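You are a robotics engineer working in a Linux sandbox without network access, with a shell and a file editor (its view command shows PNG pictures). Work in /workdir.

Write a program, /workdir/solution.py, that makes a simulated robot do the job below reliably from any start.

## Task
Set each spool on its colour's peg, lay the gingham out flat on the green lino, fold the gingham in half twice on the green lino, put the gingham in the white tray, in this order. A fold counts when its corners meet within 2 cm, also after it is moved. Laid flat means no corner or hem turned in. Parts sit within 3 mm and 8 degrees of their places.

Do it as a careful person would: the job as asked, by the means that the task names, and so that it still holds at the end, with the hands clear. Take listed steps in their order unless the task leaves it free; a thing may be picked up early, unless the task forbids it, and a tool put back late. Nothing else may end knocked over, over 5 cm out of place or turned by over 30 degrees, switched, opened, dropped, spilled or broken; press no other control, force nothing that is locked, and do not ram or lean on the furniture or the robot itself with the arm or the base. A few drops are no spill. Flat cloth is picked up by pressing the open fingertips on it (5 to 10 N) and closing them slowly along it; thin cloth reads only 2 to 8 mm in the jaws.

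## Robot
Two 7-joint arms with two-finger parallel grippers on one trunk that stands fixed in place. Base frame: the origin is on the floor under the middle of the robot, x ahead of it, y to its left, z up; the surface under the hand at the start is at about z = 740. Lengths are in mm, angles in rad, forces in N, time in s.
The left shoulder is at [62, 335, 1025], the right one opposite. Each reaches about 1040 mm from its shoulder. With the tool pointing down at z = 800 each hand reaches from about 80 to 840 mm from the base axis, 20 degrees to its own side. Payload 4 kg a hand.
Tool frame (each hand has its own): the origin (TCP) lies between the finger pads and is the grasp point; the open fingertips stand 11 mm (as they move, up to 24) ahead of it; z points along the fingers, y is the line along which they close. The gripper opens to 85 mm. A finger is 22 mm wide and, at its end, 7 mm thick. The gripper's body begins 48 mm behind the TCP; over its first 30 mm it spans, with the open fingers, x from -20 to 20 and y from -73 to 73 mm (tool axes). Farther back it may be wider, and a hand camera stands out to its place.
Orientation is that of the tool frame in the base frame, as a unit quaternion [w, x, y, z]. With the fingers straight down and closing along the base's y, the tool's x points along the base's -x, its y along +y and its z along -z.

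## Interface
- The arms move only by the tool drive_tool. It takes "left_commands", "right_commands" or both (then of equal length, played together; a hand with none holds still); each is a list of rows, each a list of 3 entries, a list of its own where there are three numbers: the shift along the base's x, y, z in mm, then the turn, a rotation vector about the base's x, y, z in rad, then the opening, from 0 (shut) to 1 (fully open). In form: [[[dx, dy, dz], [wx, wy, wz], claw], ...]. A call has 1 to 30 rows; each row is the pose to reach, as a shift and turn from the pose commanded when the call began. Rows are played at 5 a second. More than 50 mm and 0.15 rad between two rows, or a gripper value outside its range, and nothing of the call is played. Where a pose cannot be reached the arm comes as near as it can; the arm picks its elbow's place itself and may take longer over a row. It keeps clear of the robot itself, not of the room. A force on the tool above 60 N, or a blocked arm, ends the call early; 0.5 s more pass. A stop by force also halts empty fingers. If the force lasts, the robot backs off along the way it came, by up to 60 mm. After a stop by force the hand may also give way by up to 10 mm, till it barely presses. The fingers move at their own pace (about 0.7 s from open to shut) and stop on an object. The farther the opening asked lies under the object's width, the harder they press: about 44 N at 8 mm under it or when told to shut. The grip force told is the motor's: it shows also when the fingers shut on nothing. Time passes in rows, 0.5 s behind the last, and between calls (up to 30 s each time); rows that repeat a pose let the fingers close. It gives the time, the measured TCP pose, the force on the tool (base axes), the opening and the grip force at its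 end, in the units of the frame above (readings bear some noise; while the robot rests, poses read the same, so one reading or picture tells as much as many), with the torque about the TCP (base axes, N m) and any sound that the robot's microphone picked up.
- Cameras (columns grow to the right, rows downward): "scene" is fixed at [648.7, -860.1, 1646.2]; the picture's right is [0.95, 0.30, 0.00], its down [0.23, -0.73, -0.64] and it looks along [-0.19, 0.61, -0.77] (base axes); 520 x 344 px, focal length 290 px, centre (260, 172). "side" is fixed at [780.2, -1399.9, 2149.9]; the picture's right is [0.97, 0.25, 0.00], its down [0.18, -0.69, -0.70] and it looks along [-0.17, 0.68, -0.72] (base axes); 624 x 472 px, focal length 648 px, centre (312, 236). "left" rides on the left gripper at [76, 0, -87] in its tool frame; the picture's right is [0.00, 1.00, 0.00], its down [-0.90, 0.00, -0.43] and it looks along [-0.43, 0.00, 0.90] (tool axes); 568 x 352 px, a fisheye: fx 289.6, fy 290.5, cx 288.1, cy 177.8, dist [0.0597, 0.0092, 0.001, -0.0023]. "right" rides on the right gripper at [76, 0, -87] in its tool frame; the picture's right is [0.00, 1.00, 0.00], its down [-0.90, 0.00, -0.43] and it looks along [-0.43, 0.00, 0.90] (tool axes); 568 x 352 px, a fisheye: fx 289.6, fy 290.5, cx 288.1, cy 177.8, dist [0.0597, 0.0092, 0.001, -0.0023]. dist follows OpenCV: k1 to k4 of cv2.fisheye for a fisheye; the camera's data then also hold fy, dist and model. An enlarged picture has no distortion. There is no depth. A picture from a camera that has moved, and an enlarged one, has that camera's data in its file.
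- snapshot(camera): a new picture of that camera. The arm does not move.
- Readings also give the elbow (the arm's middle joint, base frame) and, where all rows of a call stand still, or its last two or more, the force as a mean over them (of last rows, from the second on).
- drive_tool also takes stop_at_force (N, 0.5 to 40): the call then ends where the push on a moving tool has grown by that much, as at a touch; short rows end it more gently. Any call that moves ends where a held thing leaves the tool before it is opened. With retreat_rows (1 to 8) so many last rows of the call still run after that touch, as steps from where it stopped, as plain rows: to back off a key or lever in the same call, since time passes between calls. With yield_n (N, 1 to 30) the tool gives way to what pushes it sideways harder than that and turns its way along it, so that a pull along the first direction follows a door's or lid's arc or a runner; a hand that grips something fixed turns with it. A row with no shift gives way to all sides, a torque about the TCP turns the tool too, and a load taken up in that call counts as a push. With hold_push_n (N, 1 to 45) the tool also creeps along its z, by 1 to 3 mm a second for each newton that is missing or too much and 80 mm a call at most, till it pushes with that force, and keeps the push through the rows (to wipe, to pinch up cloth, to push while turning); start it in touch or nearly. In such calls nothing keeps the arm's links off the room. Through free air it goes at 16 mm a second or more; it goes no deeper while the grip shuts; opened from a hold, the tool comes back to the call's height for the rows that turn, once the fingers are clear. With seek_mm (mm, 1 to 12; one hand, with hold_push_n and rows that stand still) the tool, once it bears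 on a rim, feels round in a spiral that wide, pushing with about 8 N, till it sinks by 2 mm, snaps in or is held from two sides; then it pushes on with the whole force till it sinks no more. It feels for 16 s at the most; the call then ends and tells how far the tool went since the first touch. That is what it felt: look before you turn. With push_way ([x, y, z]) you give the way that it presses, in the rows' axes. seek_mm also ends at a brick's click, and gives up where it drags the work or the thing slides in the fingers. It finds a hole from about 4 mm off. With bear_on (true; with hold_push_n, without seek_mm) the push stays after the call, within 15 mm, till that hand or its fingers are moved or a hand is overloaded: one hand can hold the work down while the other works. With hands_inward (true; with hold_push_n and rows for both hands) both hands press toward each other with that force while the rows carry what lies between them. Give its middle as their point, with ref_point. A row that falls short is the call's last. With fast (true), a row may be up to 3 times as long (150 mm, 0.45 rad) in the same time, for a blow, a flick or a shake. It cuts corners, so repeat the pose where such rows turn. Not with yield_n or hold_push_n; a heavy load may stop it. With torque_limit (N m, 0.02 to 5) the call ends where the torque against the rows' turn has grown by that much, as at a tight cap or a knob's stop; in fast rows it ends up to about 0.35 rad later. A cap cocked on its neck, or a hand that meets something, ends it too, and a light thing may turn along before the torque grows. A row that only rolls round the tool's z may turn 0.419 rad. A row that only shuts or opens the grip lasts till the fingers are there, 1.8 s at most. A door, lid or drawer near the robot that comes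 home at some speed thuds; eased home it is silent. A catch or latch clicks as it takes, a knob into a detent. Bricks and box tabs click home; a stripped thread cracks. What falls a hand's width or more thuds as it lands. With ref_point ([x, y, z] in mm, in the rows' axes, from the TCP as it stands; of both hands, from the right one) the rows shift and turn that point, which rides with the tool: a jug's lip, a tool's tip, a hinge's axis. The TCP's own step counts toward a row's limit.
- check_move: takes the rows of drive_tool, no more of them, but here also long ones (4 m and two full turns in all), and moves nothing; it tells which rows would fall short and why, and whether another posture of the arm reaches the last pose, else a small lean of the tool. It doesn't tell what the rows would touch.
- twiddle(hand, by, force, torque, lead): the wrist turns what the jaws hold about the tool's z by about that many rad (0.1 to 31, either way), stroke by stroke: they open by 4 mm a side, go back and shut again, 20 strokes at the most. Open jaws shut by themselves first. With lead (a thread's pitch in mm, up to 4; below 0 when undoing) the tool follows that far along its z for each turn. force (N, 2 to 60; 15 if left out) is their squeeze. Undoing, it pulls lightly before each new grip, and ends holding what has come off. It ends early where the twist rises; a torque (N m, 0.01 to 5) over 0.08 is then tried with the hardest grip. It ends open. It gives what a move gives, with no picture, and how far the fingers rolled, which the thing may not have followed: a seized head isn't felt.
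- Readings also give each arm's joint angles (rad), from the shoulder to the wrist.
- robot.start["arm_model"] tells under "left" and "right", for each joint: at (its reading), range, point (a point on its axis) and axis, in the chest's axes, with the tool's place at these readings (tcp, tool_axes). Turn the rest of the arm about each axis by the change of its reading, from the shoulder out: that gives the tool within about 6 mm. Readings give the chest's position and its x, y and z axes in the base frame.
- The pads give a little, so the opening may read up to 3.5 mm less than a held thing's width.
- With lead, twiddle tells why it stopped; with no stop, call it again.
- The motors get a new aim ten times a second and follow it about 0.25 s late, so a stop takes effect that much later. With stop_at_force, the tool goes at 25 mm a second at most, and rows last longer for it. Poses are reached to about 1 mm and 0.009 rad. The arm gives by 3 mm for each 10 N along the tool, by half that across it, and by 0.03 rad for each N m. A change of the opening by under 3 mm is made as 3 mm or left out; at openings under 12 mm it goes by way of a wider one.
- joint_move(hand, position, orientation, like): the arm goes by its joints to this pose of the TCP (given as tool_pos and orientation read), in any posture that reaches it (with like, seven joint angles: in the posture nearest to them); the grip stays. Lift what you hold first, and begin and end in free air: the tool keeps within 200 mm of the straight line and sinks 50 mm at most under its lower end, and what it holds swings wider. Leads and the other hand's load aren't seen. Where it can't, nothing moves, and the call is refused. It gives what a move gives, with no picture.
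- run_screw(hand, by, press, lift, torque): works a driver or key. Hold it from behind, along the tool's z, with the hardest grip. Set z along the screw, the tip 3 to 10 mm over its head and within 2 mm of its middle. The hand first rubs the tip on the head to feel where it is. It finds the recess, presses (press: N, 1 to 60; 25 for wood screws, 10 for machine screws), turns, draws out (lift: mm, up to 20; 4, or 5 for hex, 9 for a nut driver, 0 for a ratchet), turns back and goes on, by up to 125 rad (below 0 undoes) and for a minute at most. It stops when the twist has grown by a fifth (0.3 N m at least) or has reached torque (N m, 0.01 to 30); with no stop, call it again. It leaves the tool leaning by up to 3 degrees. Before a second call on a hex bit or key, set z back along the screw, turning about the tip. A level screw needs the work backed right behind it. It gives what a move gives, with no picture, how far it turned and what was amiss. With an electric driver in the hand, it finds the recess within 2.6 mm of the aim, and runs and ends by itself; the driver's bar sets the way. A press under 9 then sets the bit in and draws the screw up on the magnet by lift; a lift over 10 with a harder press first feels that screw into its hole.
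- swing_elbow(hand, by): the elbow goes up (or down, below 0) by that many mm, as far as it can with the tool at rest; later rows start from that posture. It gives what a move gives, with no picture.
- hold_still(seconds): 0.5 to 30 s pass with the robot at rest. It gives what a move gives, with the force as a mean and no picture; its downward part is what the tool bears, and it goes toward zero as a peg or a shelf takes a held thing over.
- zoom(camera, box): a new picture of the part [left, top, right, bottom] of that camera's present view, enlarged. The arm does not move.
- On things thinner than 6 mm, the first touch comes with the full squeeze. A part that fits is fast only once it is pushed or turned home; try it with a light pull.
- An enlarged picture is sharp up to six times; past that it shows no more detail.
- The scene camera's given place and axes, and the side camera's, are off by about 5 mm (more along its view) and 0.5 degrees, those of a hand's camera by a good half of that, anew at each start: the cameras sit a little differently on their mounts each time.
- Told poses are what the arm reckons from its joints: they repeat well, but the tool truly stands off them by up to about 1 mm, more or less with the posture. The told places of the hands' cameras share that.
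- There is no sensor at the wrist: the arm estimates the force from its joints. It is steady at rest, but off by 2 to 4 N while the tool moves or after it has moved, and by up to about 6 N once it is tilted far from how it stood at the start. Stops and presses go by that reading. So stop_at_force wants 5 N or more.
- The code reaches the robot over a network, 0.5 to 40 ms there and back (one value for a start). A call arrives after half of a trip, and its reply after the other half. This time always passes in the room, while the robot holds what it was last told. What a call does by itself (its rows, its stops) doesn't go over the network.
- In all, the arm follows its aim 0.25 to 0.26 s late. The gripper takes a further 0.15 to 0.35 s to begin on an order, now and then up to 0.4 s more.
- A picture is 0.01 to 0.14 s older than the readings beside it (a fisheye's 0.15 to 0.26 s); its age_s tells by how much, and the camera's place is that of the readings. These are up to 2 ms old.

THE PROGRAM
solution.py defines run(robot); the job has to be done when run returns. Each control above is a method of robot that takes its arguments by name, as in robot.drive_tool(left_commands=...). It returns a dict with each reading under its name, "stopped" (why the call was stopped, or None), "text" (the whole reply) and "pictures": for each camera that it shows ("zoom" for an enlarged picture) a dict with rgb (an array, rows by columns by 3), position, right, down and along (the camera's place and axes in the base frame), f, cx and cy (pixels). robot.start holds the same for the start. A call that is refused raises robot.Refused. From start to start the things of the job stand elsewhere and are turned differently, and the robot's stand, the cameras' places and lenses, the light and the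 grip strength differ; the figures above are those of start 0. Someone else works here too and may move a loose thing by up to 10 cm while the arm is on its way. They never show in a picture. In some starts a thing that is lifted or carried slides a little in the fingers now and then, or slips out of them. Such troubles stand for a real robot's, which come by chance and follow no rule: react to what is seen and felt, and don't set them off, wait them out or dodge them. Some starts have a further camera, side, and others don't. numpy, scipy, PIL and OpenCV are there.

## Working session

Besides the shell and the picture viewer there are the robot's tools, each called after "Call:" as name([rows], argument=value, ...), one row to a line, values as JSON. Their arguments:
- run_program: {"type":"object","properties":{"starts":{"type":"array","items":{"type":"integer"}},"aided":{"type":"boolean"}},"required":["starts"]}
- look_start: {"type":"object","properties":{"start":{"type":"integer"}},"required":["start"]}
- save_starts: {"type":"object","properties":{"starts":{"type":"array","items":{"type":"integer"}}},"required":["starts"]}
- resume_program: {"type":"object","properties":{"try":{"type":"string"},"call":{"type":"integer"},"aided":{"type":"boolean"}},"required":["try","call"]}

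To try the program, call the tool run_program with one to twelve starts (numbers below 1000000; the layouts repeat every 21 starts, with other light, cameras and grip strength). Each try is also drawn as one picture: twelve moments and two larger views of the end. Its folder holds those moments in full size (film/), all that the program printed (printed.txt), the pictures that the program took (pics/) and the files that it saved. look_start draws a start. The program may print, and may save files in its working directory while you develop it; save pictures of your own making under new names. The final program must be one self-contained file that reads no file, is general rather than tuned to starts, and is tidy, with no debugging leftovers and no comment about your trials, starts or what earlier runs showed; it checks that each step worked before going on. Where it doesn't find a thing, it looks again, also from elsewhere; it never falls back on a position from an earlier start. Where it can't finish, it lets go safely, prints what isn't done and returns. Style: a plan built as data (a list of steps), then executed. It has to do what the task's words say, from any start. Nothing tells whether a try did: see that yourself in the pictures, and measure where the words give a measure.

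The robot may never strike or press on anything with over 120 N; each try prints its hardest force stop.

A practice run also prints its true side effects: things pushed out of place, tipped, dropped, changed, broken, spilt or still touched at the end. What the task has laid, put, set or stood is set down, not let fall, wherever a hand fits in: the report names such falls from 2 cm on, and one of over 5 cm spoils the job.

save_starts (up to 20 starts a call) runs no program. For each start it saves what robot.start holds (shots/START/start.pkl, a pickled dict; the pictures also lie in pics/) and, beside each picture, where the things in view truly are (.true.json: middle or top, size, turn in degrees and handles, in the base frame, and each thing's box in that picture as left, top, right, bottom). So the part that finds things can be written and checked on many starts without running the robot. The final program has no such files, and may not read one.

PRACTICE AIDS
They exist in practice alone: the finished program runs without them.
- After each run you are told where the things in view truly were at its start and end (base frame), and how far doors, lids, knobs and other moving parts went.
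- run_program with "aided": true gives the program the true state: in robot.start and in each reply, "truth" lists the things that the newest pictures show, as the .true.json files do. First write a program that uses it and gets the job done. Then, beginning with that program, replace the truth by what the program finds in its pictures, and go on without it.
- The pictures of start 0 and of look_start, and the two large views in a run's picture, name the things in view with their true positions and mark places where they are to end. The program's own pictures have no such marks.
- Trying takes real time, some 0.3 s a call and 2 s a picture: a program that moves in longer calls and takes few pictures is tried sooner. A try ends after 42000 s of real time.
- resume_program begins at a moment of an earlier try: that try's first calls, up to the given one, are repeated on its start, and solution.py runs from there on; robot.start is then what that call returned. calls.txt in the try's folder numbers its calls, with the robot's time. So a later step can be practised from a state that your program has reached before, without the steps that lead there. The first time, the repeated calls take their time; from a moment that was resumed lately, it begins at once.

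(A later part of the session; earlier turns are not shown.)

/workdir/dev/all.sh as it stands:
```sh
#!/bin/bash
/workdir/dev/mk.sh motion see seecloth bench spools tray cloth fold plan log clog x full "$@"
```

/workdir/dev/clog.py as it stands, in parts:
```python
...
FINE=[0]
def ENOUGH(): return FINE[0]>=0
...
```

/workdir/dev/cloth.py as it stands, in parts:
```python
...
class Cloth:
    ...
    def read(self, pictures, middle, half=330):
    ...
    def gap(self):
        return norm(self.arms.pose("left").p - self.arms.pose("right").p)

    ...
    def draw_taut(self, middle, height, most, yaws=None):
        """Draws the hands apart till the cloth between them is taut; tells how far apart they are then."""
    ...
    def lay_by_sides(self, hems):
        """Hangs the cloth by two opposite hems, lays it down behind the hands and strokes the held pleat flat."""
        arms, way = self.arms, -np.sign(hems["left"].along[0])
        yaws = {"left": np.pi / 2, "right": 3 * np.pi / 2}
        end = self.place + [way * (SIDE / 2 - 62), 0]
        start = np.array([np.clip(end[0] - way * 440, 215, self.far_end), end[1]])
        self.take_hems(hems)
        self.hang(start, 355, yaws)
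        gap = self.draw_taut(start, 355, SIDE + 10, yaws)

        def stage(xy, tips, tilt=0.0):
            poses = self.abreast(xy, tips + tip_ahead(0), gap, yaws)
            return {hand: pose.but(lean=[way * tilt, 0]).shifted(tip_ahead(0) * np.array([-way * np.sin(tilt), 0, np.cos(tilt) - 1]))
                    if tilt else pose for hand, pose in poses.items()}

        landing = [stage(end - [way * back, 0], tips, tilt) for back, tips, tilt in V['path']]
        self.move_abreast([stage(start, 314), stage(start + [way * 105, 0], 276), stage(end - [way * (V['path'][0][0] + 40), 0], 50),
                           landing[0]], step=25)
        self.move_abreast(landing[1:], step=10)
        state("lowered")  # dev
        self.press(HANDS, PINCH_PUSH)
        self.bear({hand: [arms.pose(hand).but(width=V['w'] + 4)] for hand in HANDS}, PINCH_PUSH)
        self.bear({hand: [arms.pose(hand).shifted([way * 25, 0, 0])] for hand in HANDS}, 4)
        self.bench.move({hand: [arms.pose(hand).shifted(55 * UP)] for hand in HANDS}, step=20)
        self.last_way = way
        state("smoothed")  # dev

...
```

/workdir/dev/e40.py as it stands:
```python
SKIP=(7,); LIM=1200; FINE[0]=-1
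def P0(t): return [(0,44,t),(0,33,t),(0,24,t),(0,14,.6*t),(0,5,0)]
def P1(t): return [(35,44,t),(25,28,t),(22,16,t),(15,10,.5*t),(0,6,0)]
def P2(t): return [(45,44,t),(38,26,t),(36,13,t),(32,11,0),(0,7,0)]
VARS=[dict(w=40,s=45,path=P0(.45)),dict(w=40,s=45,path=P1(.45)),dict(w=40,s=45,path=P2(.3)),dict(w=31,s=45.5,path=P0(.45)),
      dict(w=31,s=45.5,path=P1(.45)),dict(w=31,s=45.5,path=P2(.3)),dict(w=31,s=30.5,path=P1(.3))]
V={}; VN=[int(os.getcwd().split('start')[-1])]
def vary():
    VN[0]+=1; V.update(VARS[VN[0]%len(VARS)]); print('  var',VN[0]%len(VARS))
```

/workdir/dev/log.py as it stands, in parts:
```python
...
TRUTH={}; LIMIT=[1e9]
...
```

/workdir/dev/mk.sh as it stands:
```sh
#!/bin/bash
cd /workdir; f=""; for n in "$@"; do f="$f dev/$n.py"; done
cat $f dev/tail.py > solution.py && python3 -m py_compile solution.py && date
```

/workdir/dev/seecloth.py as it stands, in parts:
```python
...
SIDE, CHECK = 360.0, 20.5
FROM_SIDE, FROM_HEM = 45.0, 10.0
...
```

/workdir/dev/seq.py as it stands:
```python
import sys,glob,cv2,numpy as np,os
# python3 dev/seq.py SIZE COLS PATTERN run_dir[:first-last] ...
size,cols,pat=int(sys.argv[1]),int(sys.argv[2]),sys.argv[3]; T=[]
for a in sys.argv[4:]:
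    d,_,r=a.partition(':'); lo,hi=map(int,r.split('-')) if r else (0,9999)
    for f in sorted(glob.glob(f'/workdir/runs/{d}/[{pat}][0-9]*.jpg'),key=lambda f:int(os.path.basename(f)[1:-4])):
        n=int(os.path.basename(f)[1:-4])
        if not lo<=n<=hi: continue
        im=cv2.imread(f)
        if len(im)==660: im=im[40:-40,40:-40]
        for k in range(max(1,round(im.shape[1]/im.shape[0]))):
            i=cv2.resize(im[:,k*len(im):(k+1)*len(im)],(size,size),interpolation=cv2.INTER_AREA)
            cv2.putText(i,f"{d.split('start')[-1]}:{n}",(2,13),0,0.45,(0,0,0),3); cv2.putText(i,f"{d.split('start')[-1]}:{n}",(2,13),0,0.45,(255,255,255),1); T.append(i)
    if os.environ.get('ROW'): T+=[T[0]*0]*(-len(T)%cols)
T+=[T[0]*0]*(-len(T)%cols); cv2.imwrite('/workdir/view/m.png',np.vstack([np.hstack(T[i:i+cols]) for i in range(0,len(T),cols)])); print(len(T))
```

```bash
cd /workdir && cat dev/seecloth.py && cat dev/fine.py dev/rough.py dev/sum.py && ls runs | tail -5 && cat runs/087*/log.txt | cut -c1-220 | head -60
```

```text
# ---------------------------------------------------------------- finding the cloth

SIDE, CHECK = 360.0, 20.5
FROM_SIDE, FROM_HEM = 45.0, 10.0


class Hem:
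    """A place at the cloth's edge, the way the edge runs there and the way into the cloth."""

    def __init__(self, xy, along, inward):
        self.xy, self.along, self.inward = xy, along, inward


class Corner:
    """A tip of an outline, the edges a little way from it, and how much it looks like a flat true corner (0 to 1)."""

    def __init__(self, xy, hems, quality):
        self.xy, self.hems, self.quality = xy, hems, quality

    def hem_toward(self, xy):
        return max(self.hems, key=lambda hem: hem.along @ (xy - self.xy))


def evenly(outline):
    """The outline as smooth points a millimetre apart, counterclockwise."""
    closed = np.vstack([outline, outline[:1]])
    closed[:-1] = np.mean([np.roll(outline, k, 0) for k in range(-2, 3)], 0)
    closed[-1] = closed[0]
    run = np.concatenate([[0], np.cumsum(np.linalg.norm(np.diff(closed, axis=0), axis=1))])
    points = np.column_stack([np.interp(np.arange(0, run[-1]), run, closed[:, i]) for i in (0, 1)])
    return points if cv2.contourArea(points.astype(np.float32), oriented=True) > 0 else points[::-1]


def fit_edge(points):
    """The middle of the points, the way they run and how far they stray from that line."""
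    middle = points.mean(0)
    _, spread, axes = np.linalg.svd(points - middle, full_matrices=False)
    return middle, axes[0] * np.sign(axes[0] @ (points[-1] - points[0])), spread[1] / np.sqrt(len(points))


def crossing(a, e, b, f):
    """Where the line through a along e meets the line through b along f."""
    return a + e * np.linalg.lstsq(np.column_stack([e, -f]), b - a, rcond=None)[0][0]


def checks_along(view, xy, edges):
    """The share of the pattern at a corner that is made up of stripes along its two edges."""
    places = lattice(*[np.arange(3, 3 + 2 * CHECK)] * 2)
    tint = view.at(np.log(view.rgb[..., 0] / view.rgb[..., 2]), xy + places @ np.array(edges))
    tint -= tint.mean()
    powers = [max(abs(np.mean(tint * np.exp(2j * np.pi * places[:, i] / (CHECK * k)))) ** 2 for k in (0.94, 1, 1.06))
              for i in (0, 1)]
    return 4 * np.sqrt(powers[0] * powers[1]) / max(tint.var(), 1e-4)


def find_corners(view, outline):
    """The outline's tips, those most like a true corner first."""
    points = evenly(outline)
    ahead, behind = (np.roll(points, k, 0) - points for k in (-22, 22))
    angle = np.arctan2(ahead[:, 0] * behind[:, 1] - ahead[:, 1] * behind[:, 0], np.sum(ahead * behind, 1)) % (2 * np.pi)
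    sharpest = np.min([np.roll(angle, k) for k in range(-22, 23)], 0)
    corners = []
    for i in np.flatnonzero((angle <= sharpest) & (angle < 2.4)):
        def edges(first, last):
            return [fit_edge(points[(i + s * np.arange(first, last)) % len(points)]) for s in (1, -1)]

        (a, e, stray_e), (b, f, stray_f) = edges(7, 44)
        meet = crossing(a, e, b, f)
        blunt = np.linalg.norm(points - meet, axis=1).min()
        xy = meet if blunt < 7 else points[i]
        shape = np.exp(-(e @ f / 0.45) ** 2 - (max(stray_e, stray_f) / 2.5) ** 2 - (max(blunt - 2.5, 0) / 5) ** 2)
        beside = lattice([-9], np.arange(-9, 30, 3))
        free = view.at(view.seen & (view.warmth < 0.11), xy + np.vstack([beside, beside[:, ::-1]]) @ np.array([e, f]))
        hems = [Hem(middle + way * (FROM_SIDE - (middle - xy) @ way), way, s * across(way))
                for s, (middle, way, _) in zip((1, -1), edges(20, 75))]
        corners.append(Corner(xy, hems, shape * free.mean() ** 2 * checks_along(view, xy, (e, f))))
    return sorted(corners, key=lambda corner: -corner.quality)


class Sheet:
    """The four-sided figure that fits an outline, and how far the outline falls short of it."""

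    def __init__(self, outline):
        points = evenly(outline)
        corners = cv2.boxPoints(cv2.minAreaRect(points.astype(np.float32))).astype(float)
        corners = np.array(sorted(corners, key=lambda corner: heading(corner - points.mean(0))))
        for band in (40, 15, 8):
            lines = []
            for a, b in zip(corners, np.roll(corners, -1, 0)):
                along, inside = (points - a) @ (b - a) / norm(b - a) ** 2, (points - a) @ across(unit(b - a))
                near = (abs(along - 0.5) < 0.42) & (abs(inside) < band)
                lines.append(fit_edge(points[near])[:2] if near.sum() > 30 else (a, unit(b - a)))
            corners = np.array([crossing(*lines[i - 1], *lines[i]) for i in range(4)])
        self.corners, self.middle, self.area = corners, corners.mean(0), area(outline)
        self.sides = np.linalg.norm(np.roll(corners, -1, 0) - corners, axis=1)
        rims = [np.linspace(corners[i - 1], corners[i], 80) for i in range(4)]
        self.flaw = -min(cv2.pointPolygonTest(points.astype(np.float32), tuple(p), True) for p in np.vstack(rims))

    def is_flat(self):
        return self.sides.min() > SIDE - 12 and self.flaw < 8 and 0.995 < self.area / SIDE ** 2 < 1.1

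    def edge_middles(self, way):
        """The middles of the four edges, counterclockwise from the one that lies that way."""
        middles = (self.corners + np.roll(self.corners, -1, 0)) / 2
        return np.roll(middles, -np.argmax(middles @ way), 0)

    def extent(self, way):
        """The lengths of the two sides that run most nearly that way."""
        first = np.argmax((np.roll(self.corners, -1, 0) - self.corners) @ way / self.sides)
        return self.sides[[first, first - 2]]
import sys,re,glob,collections,numpy as np
# per fine lay: variant, way, area/flaw before -> after
R=collections.defaultdict(list)
for run in sys.argv[1:]:
  for d in sorted(glob.glob(f'/workdir/runs/{run}_start*'),key=lambda d:int(d.split('start')[-1])):
    out=[]; pend=None; before=None; var=None
    for l in open(d+'/log.txt'):
        m=re.match(r'\[(\d+) t(\d+)\]',l)
        if m: c,t=m.groups()
        if l.startswith('  sheet'):
            w=l.replace('[',' ').replace(']',' ').split(); sides=list(map(float,w[1:5])); f,a=float(w[5]),float(w[6]); flat=min(sides)>348 and f<8 and .995<a<1.1
            if pend: out.append(f"v{var}{pend}{a*100:.0f}/{f:.0f}{'!' if flat else ''}"); R[var].append((before>.93,flat,pend))
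            elif not out or not out[-1].startswith('('): out.append(f"({c}@{t}:{a*100:.0f})")
            else: out[-1]=f"({c}@{t}:{a*100:.0f})"
            pend=None; before=a
        elif l.startswith('  var'): var=int(l.split()[1])
        elif ' smoothed' in l or ' lowered' in l:
            x=re.search(r' l\[(\d+)',l)
            if x: pend='>' if int(x[1])>510 else '<'
    print(d.split('start')[-1],' '.join(out))
for v in sorted(R): r=np.array([x[:2] for x in R[v]]); print('var',v,'from open',r[r[:,0],1].sum(),'/',r[:,0].sum(),'from rough',r[~r[:,0],1].sum(),'/',(~r[:,0]).sum())
import sys,re,glob,numpy as np
# one token per rough-stage event: pinch width, distance to the nearest two true corners, taut gap, open share
for d in sorted(glob.glob(f'/workdir/runs/{sys.argv[1]}_start*'),key=lambda d:int(d.split('start')[-1])):
    out=[]; prev={}
    for l in open(d+'/log.txt'):
        m=re.match(r'\[(\d+) t(\d+)\] (pinched|heap|taut|laid|trailed|released) (.*)',l)
        if l.startswith('  sheet'): out.append(f"[{float(l.split()[-1])*100:.0f}]"); prev={}
        elif l.startswith('  next'): out.append('n'+l.split()[-2][1:]+'@'+l.split()[-1])
        elif 'looking again' in l and 'gingham' in l: out.append('!'+l.split(': ')[1][:14])
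        elif m and '[[' in l:
            H={h:(np.array(eval(p)),float(w)) for h,p,w in re.findall(r'([lr])(\[.*?\]) w([\d.]+)',l)}; T=np.array(eval(l[l.index('[['):l.index(']]')+2]))
            if m[3] in('pinched','heap'):
                new=[h for h in H if h not in prev]
                if len(new)==1: p,w=H[new[0]]; D=np.sort(np.linalg.norm(T[:,:2]-p[:2],axis=1)); out.append(f"{m[3][0].upper()}w{w}({D[0]:.0f},{D[1]:.0f})")
                else: out.append('pair')
            elif m[3]=='taut' and len(H)==2: out.append(f"^{np.linalg.norm(H['l'][0]-H['r'][0]):.0f}"+'*'*int((T[:,2]>1000).sum()-2))
            elif m[3]=='trailed': out.append('tr'+'*'*int(min(np.sort(np.linalg.norm(T-p,axis=1))[1] for p,_ in H.values())<110))
            prev=H
    print(d.split('start')[-1],' '.join(out))
import sys,glob,re
# compact summary of a batch: python3 dev/sum.py RUN_FIRST RUN_LAST
a,b=int(sys.argv[1]),int(sys.argv[-1])
for d in sorted(glob.glob('/workdir/runs/*_start*'),key=lambda d:(d.split('/')[-1][:3],int(d.split('start')[-1]))):
    n=d.split('/')[-1]
    if not a<=int(n[:3])<=b: continue
    out=[]; t=''
    try: L=open(d+'/log.txt').read().split('\n')
    except OSError: continue
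    for l in L:
        m=re.match(r'\[(\d+) t(\d+)\]',l)
        if m: c,t=m.groups()
        if '==' in l[:20]: out.append(f"|{l.split('== ')[1].split()[0]}@{t}") if l.split('== ')[1].split()[0] in('make','lay','fold','put','take') else 0
        elif l.startswith('  sheet'): w=l.split(); out.append(f"s{float(w[-1])*100:.0f}/{float(w[-2]):.0f}")
        elif 'FOLD' in l:
            m=re.search(r'deeper \[(.*?)\] broader \[(.*?)\] flaw (\S+) miss \[(.*?)\]',l)
            if m: f=lambda s:','.join(f'{float(v):.0f}' for v in s.split()); v=[int(x) for x in m[4].split(',')]; out.append(f"F(d{f(m[1])} b{f(m[2])} f{float(m[3]):.0f})={v[1] if v[-1]>200 else v[-1]}")
        elif 'TRAY over' in l: out.append('T'+l.split()[4])
        elif ' heap' in l: out.append('heap')
        elif 'trailed' in l: out.append('tr')
        elif ' taut' in l: out.append('^')
        elif 'NOT OK' in l: out.append(f'NOK{c}')
        elif 'looking again' in l or l.startswith(('could not','not done','ABORT','the job','Traceback')) or 'Error' in l: out.append(f"<{c}:{l.replace('; looking again','')[:60]}>")
    print(n,'L%d'%(int(n.split('start')[1])%21),' '.join(out),f't{t}')
086_start120
086_start121
086_start122
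086_start123
087_start8
[0 t242] == look the table over
[21 t284] == set each spool on its peg
[24 t289] == make room on the lino
[34 t305] place [510. -47.] (np.float64(-267.0), np.float64(173.0)) 310.0 780.0
[38 t313] tray [ 480.8 -429.5] -73.48563387018115 {'name': 'white tray', 'centre': [476.0, -430.0, 755.0], 'size': [260.0, 260.0, 30.0], 'yaw': -73.0, 'tilt': 0, 'foot_top_z': [740.0, 770.0]}
[38 t313] == lay the gingham out flat
[43 t320] see [([701, 128], 0.82, 4), ([700, -225], 0.81, 4), ([330, 136], 0.8, 4), ([329, -219], 0.77, 3)] 0.98
  sheet [377.5 353.2 373.6 349.9] 4.8 1.018
  var 2
[46 t324]  close [([332, 135], 0.8, 1)] 
[48 t325]  close [([330, -220], 0.77, 2)] 
[52 t335] pinched l[376, 124, 787] w2.8 r[376, -210, 789] w2.8 [[361, 132, 741], [360, -221, 743], [691, -229, 741], [694, 124, 746]] 0.91
  stretch 366 2.2
[54 t342] taut l[780, 136, 1096] w1.6 r[780, -229, 1095] w2.8 [[796, 121, 1047], [788, -235, 1044], [813, -233, 751], [815, 113, 755]] 0.07
[56 t349] lowered l[393, 136, 771] w1.6 r[392, -230, 771] w2.8 [[370, 122, 741], [368, -236, 741], [714, -236, 741], [714, 114, 746]] 0.93
[60 t354] smoothed [[347, 107, 741], [332, -239, 743], [706, -245, 741], [708, 107, 746]] 0.97
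[65 t360] see [([711, 110], 0.85, 4), ([707, -241], 0.81, 4), ([332, -236], 0.76, 3), ([344, 110], 0.68, 4)] 0.97
  sheet [380.5 356.8 361.  350.4] 6.9 1.009
  var 3
[68 t364]  close [([709, 109], 0.8, 2)] 
[70 t365]  close [([707, -241], 0.79, 4)] 
[74 t371] pinched l[664, 102, 786] w1.6 r[661, -231, 786] w2.0 [[352, 109, 741], [345, -241, 743], [687, -247, 758], [700, 94, 745]] 0.91
  stretch 351 1.0
  stretch 355 4.1
[77 t378] taut l[216, 130, 1096] w1.6 r[215, -225, 1096] w2.0 [[217, 137, 752], [221, -212, 744], [224, -226, 1043], [242, 115, 1042]] 0.07
[79 t386] lowered l[628, 127, 768] w1.6 r[629, -222, 772] w2.0 [[319, 136, 741], [318, -217, 743], [654, -226, 741], [666, 125, 752]] 0.91
[83 t391] smoothed [[320, 138, 741], [319, -217, 743], [685, -216, 741], [692, 122, 743]] 0.96
[88 t396] see [([693, 126], 0.69, 4), ([686, -212], 0.44, 5), ([316, 140], 0.17, 4), ([319, -214], 0.16, 3)] 0.96
  sheet [367.4 356.1 355.4 355.1] 10.4 0.994
  var 4
ABORT
```

```bash
cd /workdir && cat dev/ed.py && python3 - <<'E'
exec(open('dev/ed.py').read())
s=open('dev/cloth.py').read()
a="gap = self.draw_taut(start, 355, SIDE + 10, yaws)"
assert a in s
s=s.replace(a,"gap = self.draw_taut(start, 355, max(self.gap() + 8, SIDE - 2 * FROM_HEM - 2), yaws)")
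open('dev/cloth.py','w').write(s)
s=open('dev/e40.py').read()
s=s.replace("SKIP=(7,); LIM=1200; FINE[0]=-1","SKIP=(7,); LIM=1300\ndef ENOUGH(): return TRUTH.get('clock',0)>1000")
open('dev/e40.py','w').write(s)
E
dev/all.sh e41
```

```text
def sub(f,a,b):
    f='/workdir/dev/'+f+'.py'; s=open(f).read(); assert s.count(a)==1,(f,s.count(a),a); open(f,'w').write(s.replace(a,b))
def between(f,a,b,new):
    f='/workdir/dev/'+f+'.py'; s=open(f).read(); i=s.index(a); j=s.index(b,i) if b else len(s); open(f,'w').write(s[:i]+new+s[j:])
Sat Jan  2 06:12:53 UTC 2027
```

Call:
resume_program(try="034_start8", call=110, aided=true)

```text
start 8: the program ran to its end; ended at 403 s after 88 calls; force stops 0; side effects: none; picture: runs/088_start8/film.png
truly, at the start (base frame, mm): red linen spool middle [493.0, 207.0, 769.0], turned -90.0 degrees; green linen spool middle [641.0, 231.0, 769.0], turned -14.0 degrees; blue linen spool middle [373.0, 207.0, 769.0], turned -90.0 degrees; yellow linen spool middle [433.0, 207.0, 769.0], turned -90.0 degrees; black linen spool middle [553.0, 207.0, 769.0], turned -90.0 degrees; gingham middle [778.0, 235.0, 759.0], its own corners [[781.0, 200.0, 742.0], [794.0, 108.0, 756.0], [798.0, 100.0, 763.0], [672.0, 289.0, 741.0]], 27% lying open; green lino top [590.0, -85.0, 740.0], turned -90.0 degrees; fabric tray top [476.0, -430.0, 744.0], turned -73.0 degrees; thread stand middle [493.0, 295.0, 772.0], turned -90.0 degrees; thread board middle [493.0, 255.0, 744.0], turned -90.0 degrees; white tray middle [476.0, -430.0, 755.0], turned -73.0 degrees; yellow painting t-shirt middle [766.0, -410.0, 775.0], its own corners (two of the hem, then the upper outer ends) [[847.0, -415.0, 742.0], [771.0, -433.0, 741.0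], [750.0, -312.0, 741.0], [827.0, -483.0, 743.0]], the middle of its top edge [674.0, -357.0, 742.0], 17% lying open
truly, at the end (base frame, mm): red linen spool middle [493.0, 207.0, 769.0], turned -90.0 degrees; green linen spool middle [672.0, 236.0, 754.0], turned -90.0 degrees; blue linen spool middle [373.0, 207.0, 769.0], turned -90.0 degrees; yellow linen spool middle [433.0, 207.0, 769.0], turned -90.0 degrees; black linen spool middle [553.0, 207.0, 769.0], turned -90.0 degrees; gingham middle [526.0, -33.0, 742.0], its own corners [[366.0, 168.0, 741.0], [322.0, -186.0, 743.0], [690.0, -231.0, 741.0], [708.0, 118.0, 744.0]], 95% lying open; green lino top [590.0, -85.0, 740.0], turned -90.0 degrees; fabric tray top [476.0, -430.0, 744.0], turned -73.0 degrees; thread board middle [493.0, 255.0, 744.0], turned -90.0 degrees; thread stand middle [493.0, 295.0, 772.0], turned -90.0 degrees; white tray middle [476.0, -430.0, 755.0], turned -73.0 degrees
```

```bash
cd /workdir && cat runs/088*/log.txt | cut -c1-200 | tail -32; python3 dev/seq.py 420 4 v 088_start8
```

```text
[0 t242] == look the table over
[21 t284] == set each spool on its peg
[24 t290] == make room on the lino
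[34 t305] place [510. -47.] (np.float64(-267.0), np.float64(171.0)) 308.0 780.0
[38 t314] tray [ 480.8 -429.8] -73.48563387018115 {'name': 'white tray', 'centre': [476.0, -430.0, 755.0], 'size': [260.0, 260.0, 30.0], 'yaw': -73.0, 'tilt': 0, 'foot_top_z': [740.0, 770.0]}
[38 t314] == lay the gingham out flat
[43 t321] see [([701, 126], 0.84, 2), ([330, 133], 0.82, 3), ([701, -225], 0.81, 4), ([330, -219], 0.76, 3)] 0.98
  sheet [377.5 351.2 373.4 347.6] 5.1 1.012
  var 2
[46 t325]  close [([333, 132], 0.8, 2)] 
[48 t326]  close [([330, -219], 0.77, 3)] 
[52 t337] pinched l[376, 120, 787] w2.8 r[375, -210, 790] w2.8 [[361, 134, 741], [360, -222, 742], [692, -229, 741], [692, 122, 746]] 0.9
  stretch 338 -1.1
[54 t342] taut l[780, 122, 1095] w2.8 r[780, -216, 1094] w2.8 [[792, 130, 1046], [788, -225, 1044], [824, -222, 750], [832, 124, 759]] 0.11
[56 t350] lowered l[392, 122, 771] w2.8 r[393, -216, 771] w2.8 [[368, 132, 741], [367, -226, 741], [715, -226, 741], [713, 125, 746]] 0.93
[60 t355] smoothed [[330, 129, 741], [333, -226, 743], [708, -224, 741], [703, 127, 746]] 0.99
[65 t360] see [([705, 127], 0.85, 2), ([709, -221], 0.82, 3), ([327, 128], 0.82, 4), ([334, -222], 0.73, 4)] 0.99
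  sheet [378.4 350.1 375.6 352.6] 3.5 1.021
  var 3
[68 t364]  close [([704, 126], 0.79, 2)] 
[70 t365]  close [([708, -221], 0.8, 3)] 
[74 t376] pinched l[659, 118, 786] w2.4 r[662, -211, 786] w2.0 [[349, 132, 741], [350, -224, 743], [686, -227, 752], [696, 116, 750]] 0.92
  stretch 336 2.7
[76 t382] taut l[216, 121, 1096] w2.4 r[215, -214, 1096] w2.0 [[242, 124, 753], [221, -223, 754], [241, -229, 1071], [230, 108, 1036]] 0.1
[78 t390] lowered l[627, 121, 770] w2.8 r[628, -215, 770] w2.0 [[327, 139, 741], [318, -217, 743], [651, -231, 749], [668, 116, 745]] 0.92
[82 t395] smoothed [[366, 168, 741], [322, -186, 743], [690, -231, 741], [708, 118, 744]] 0.95
[87 t400] see [([692, -227], 0.8, 4), ([321, -182], 0.77, 4), ([709, 118], 0.35, 2), ([362, 167], 0.12, 4)] 0.95
  sheet [376.9 353.6 344.6 354.2] 5.7 0.982
  var 4
ABORT
4
```

View /workdir/view/m.png

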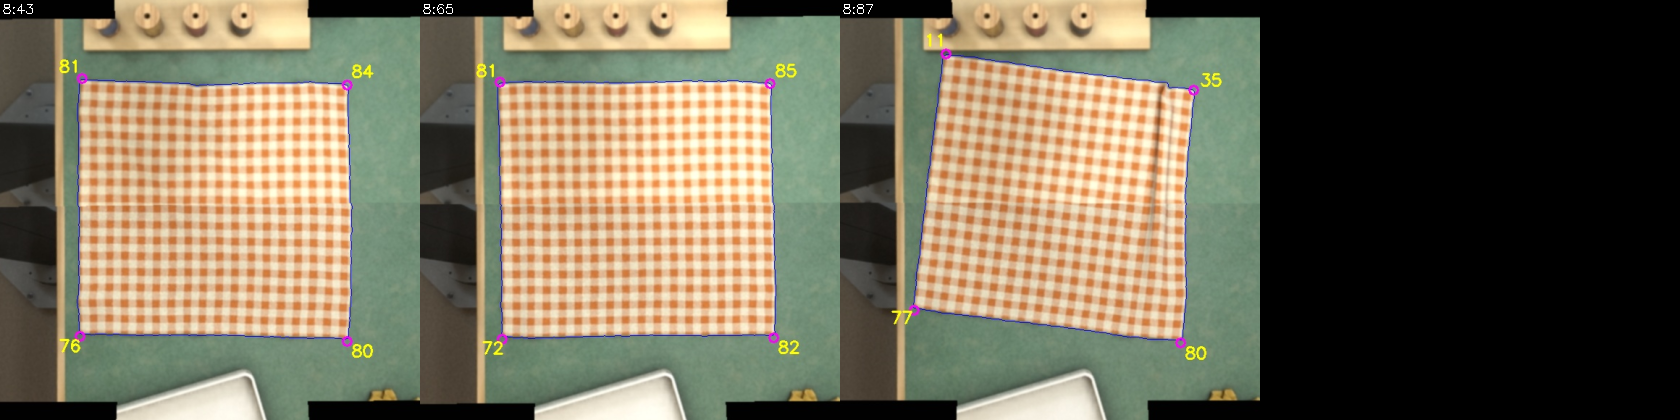

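```bash
cd /workdir && dev/all.sh e40
```

```text
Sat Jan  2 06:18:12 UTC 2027
```

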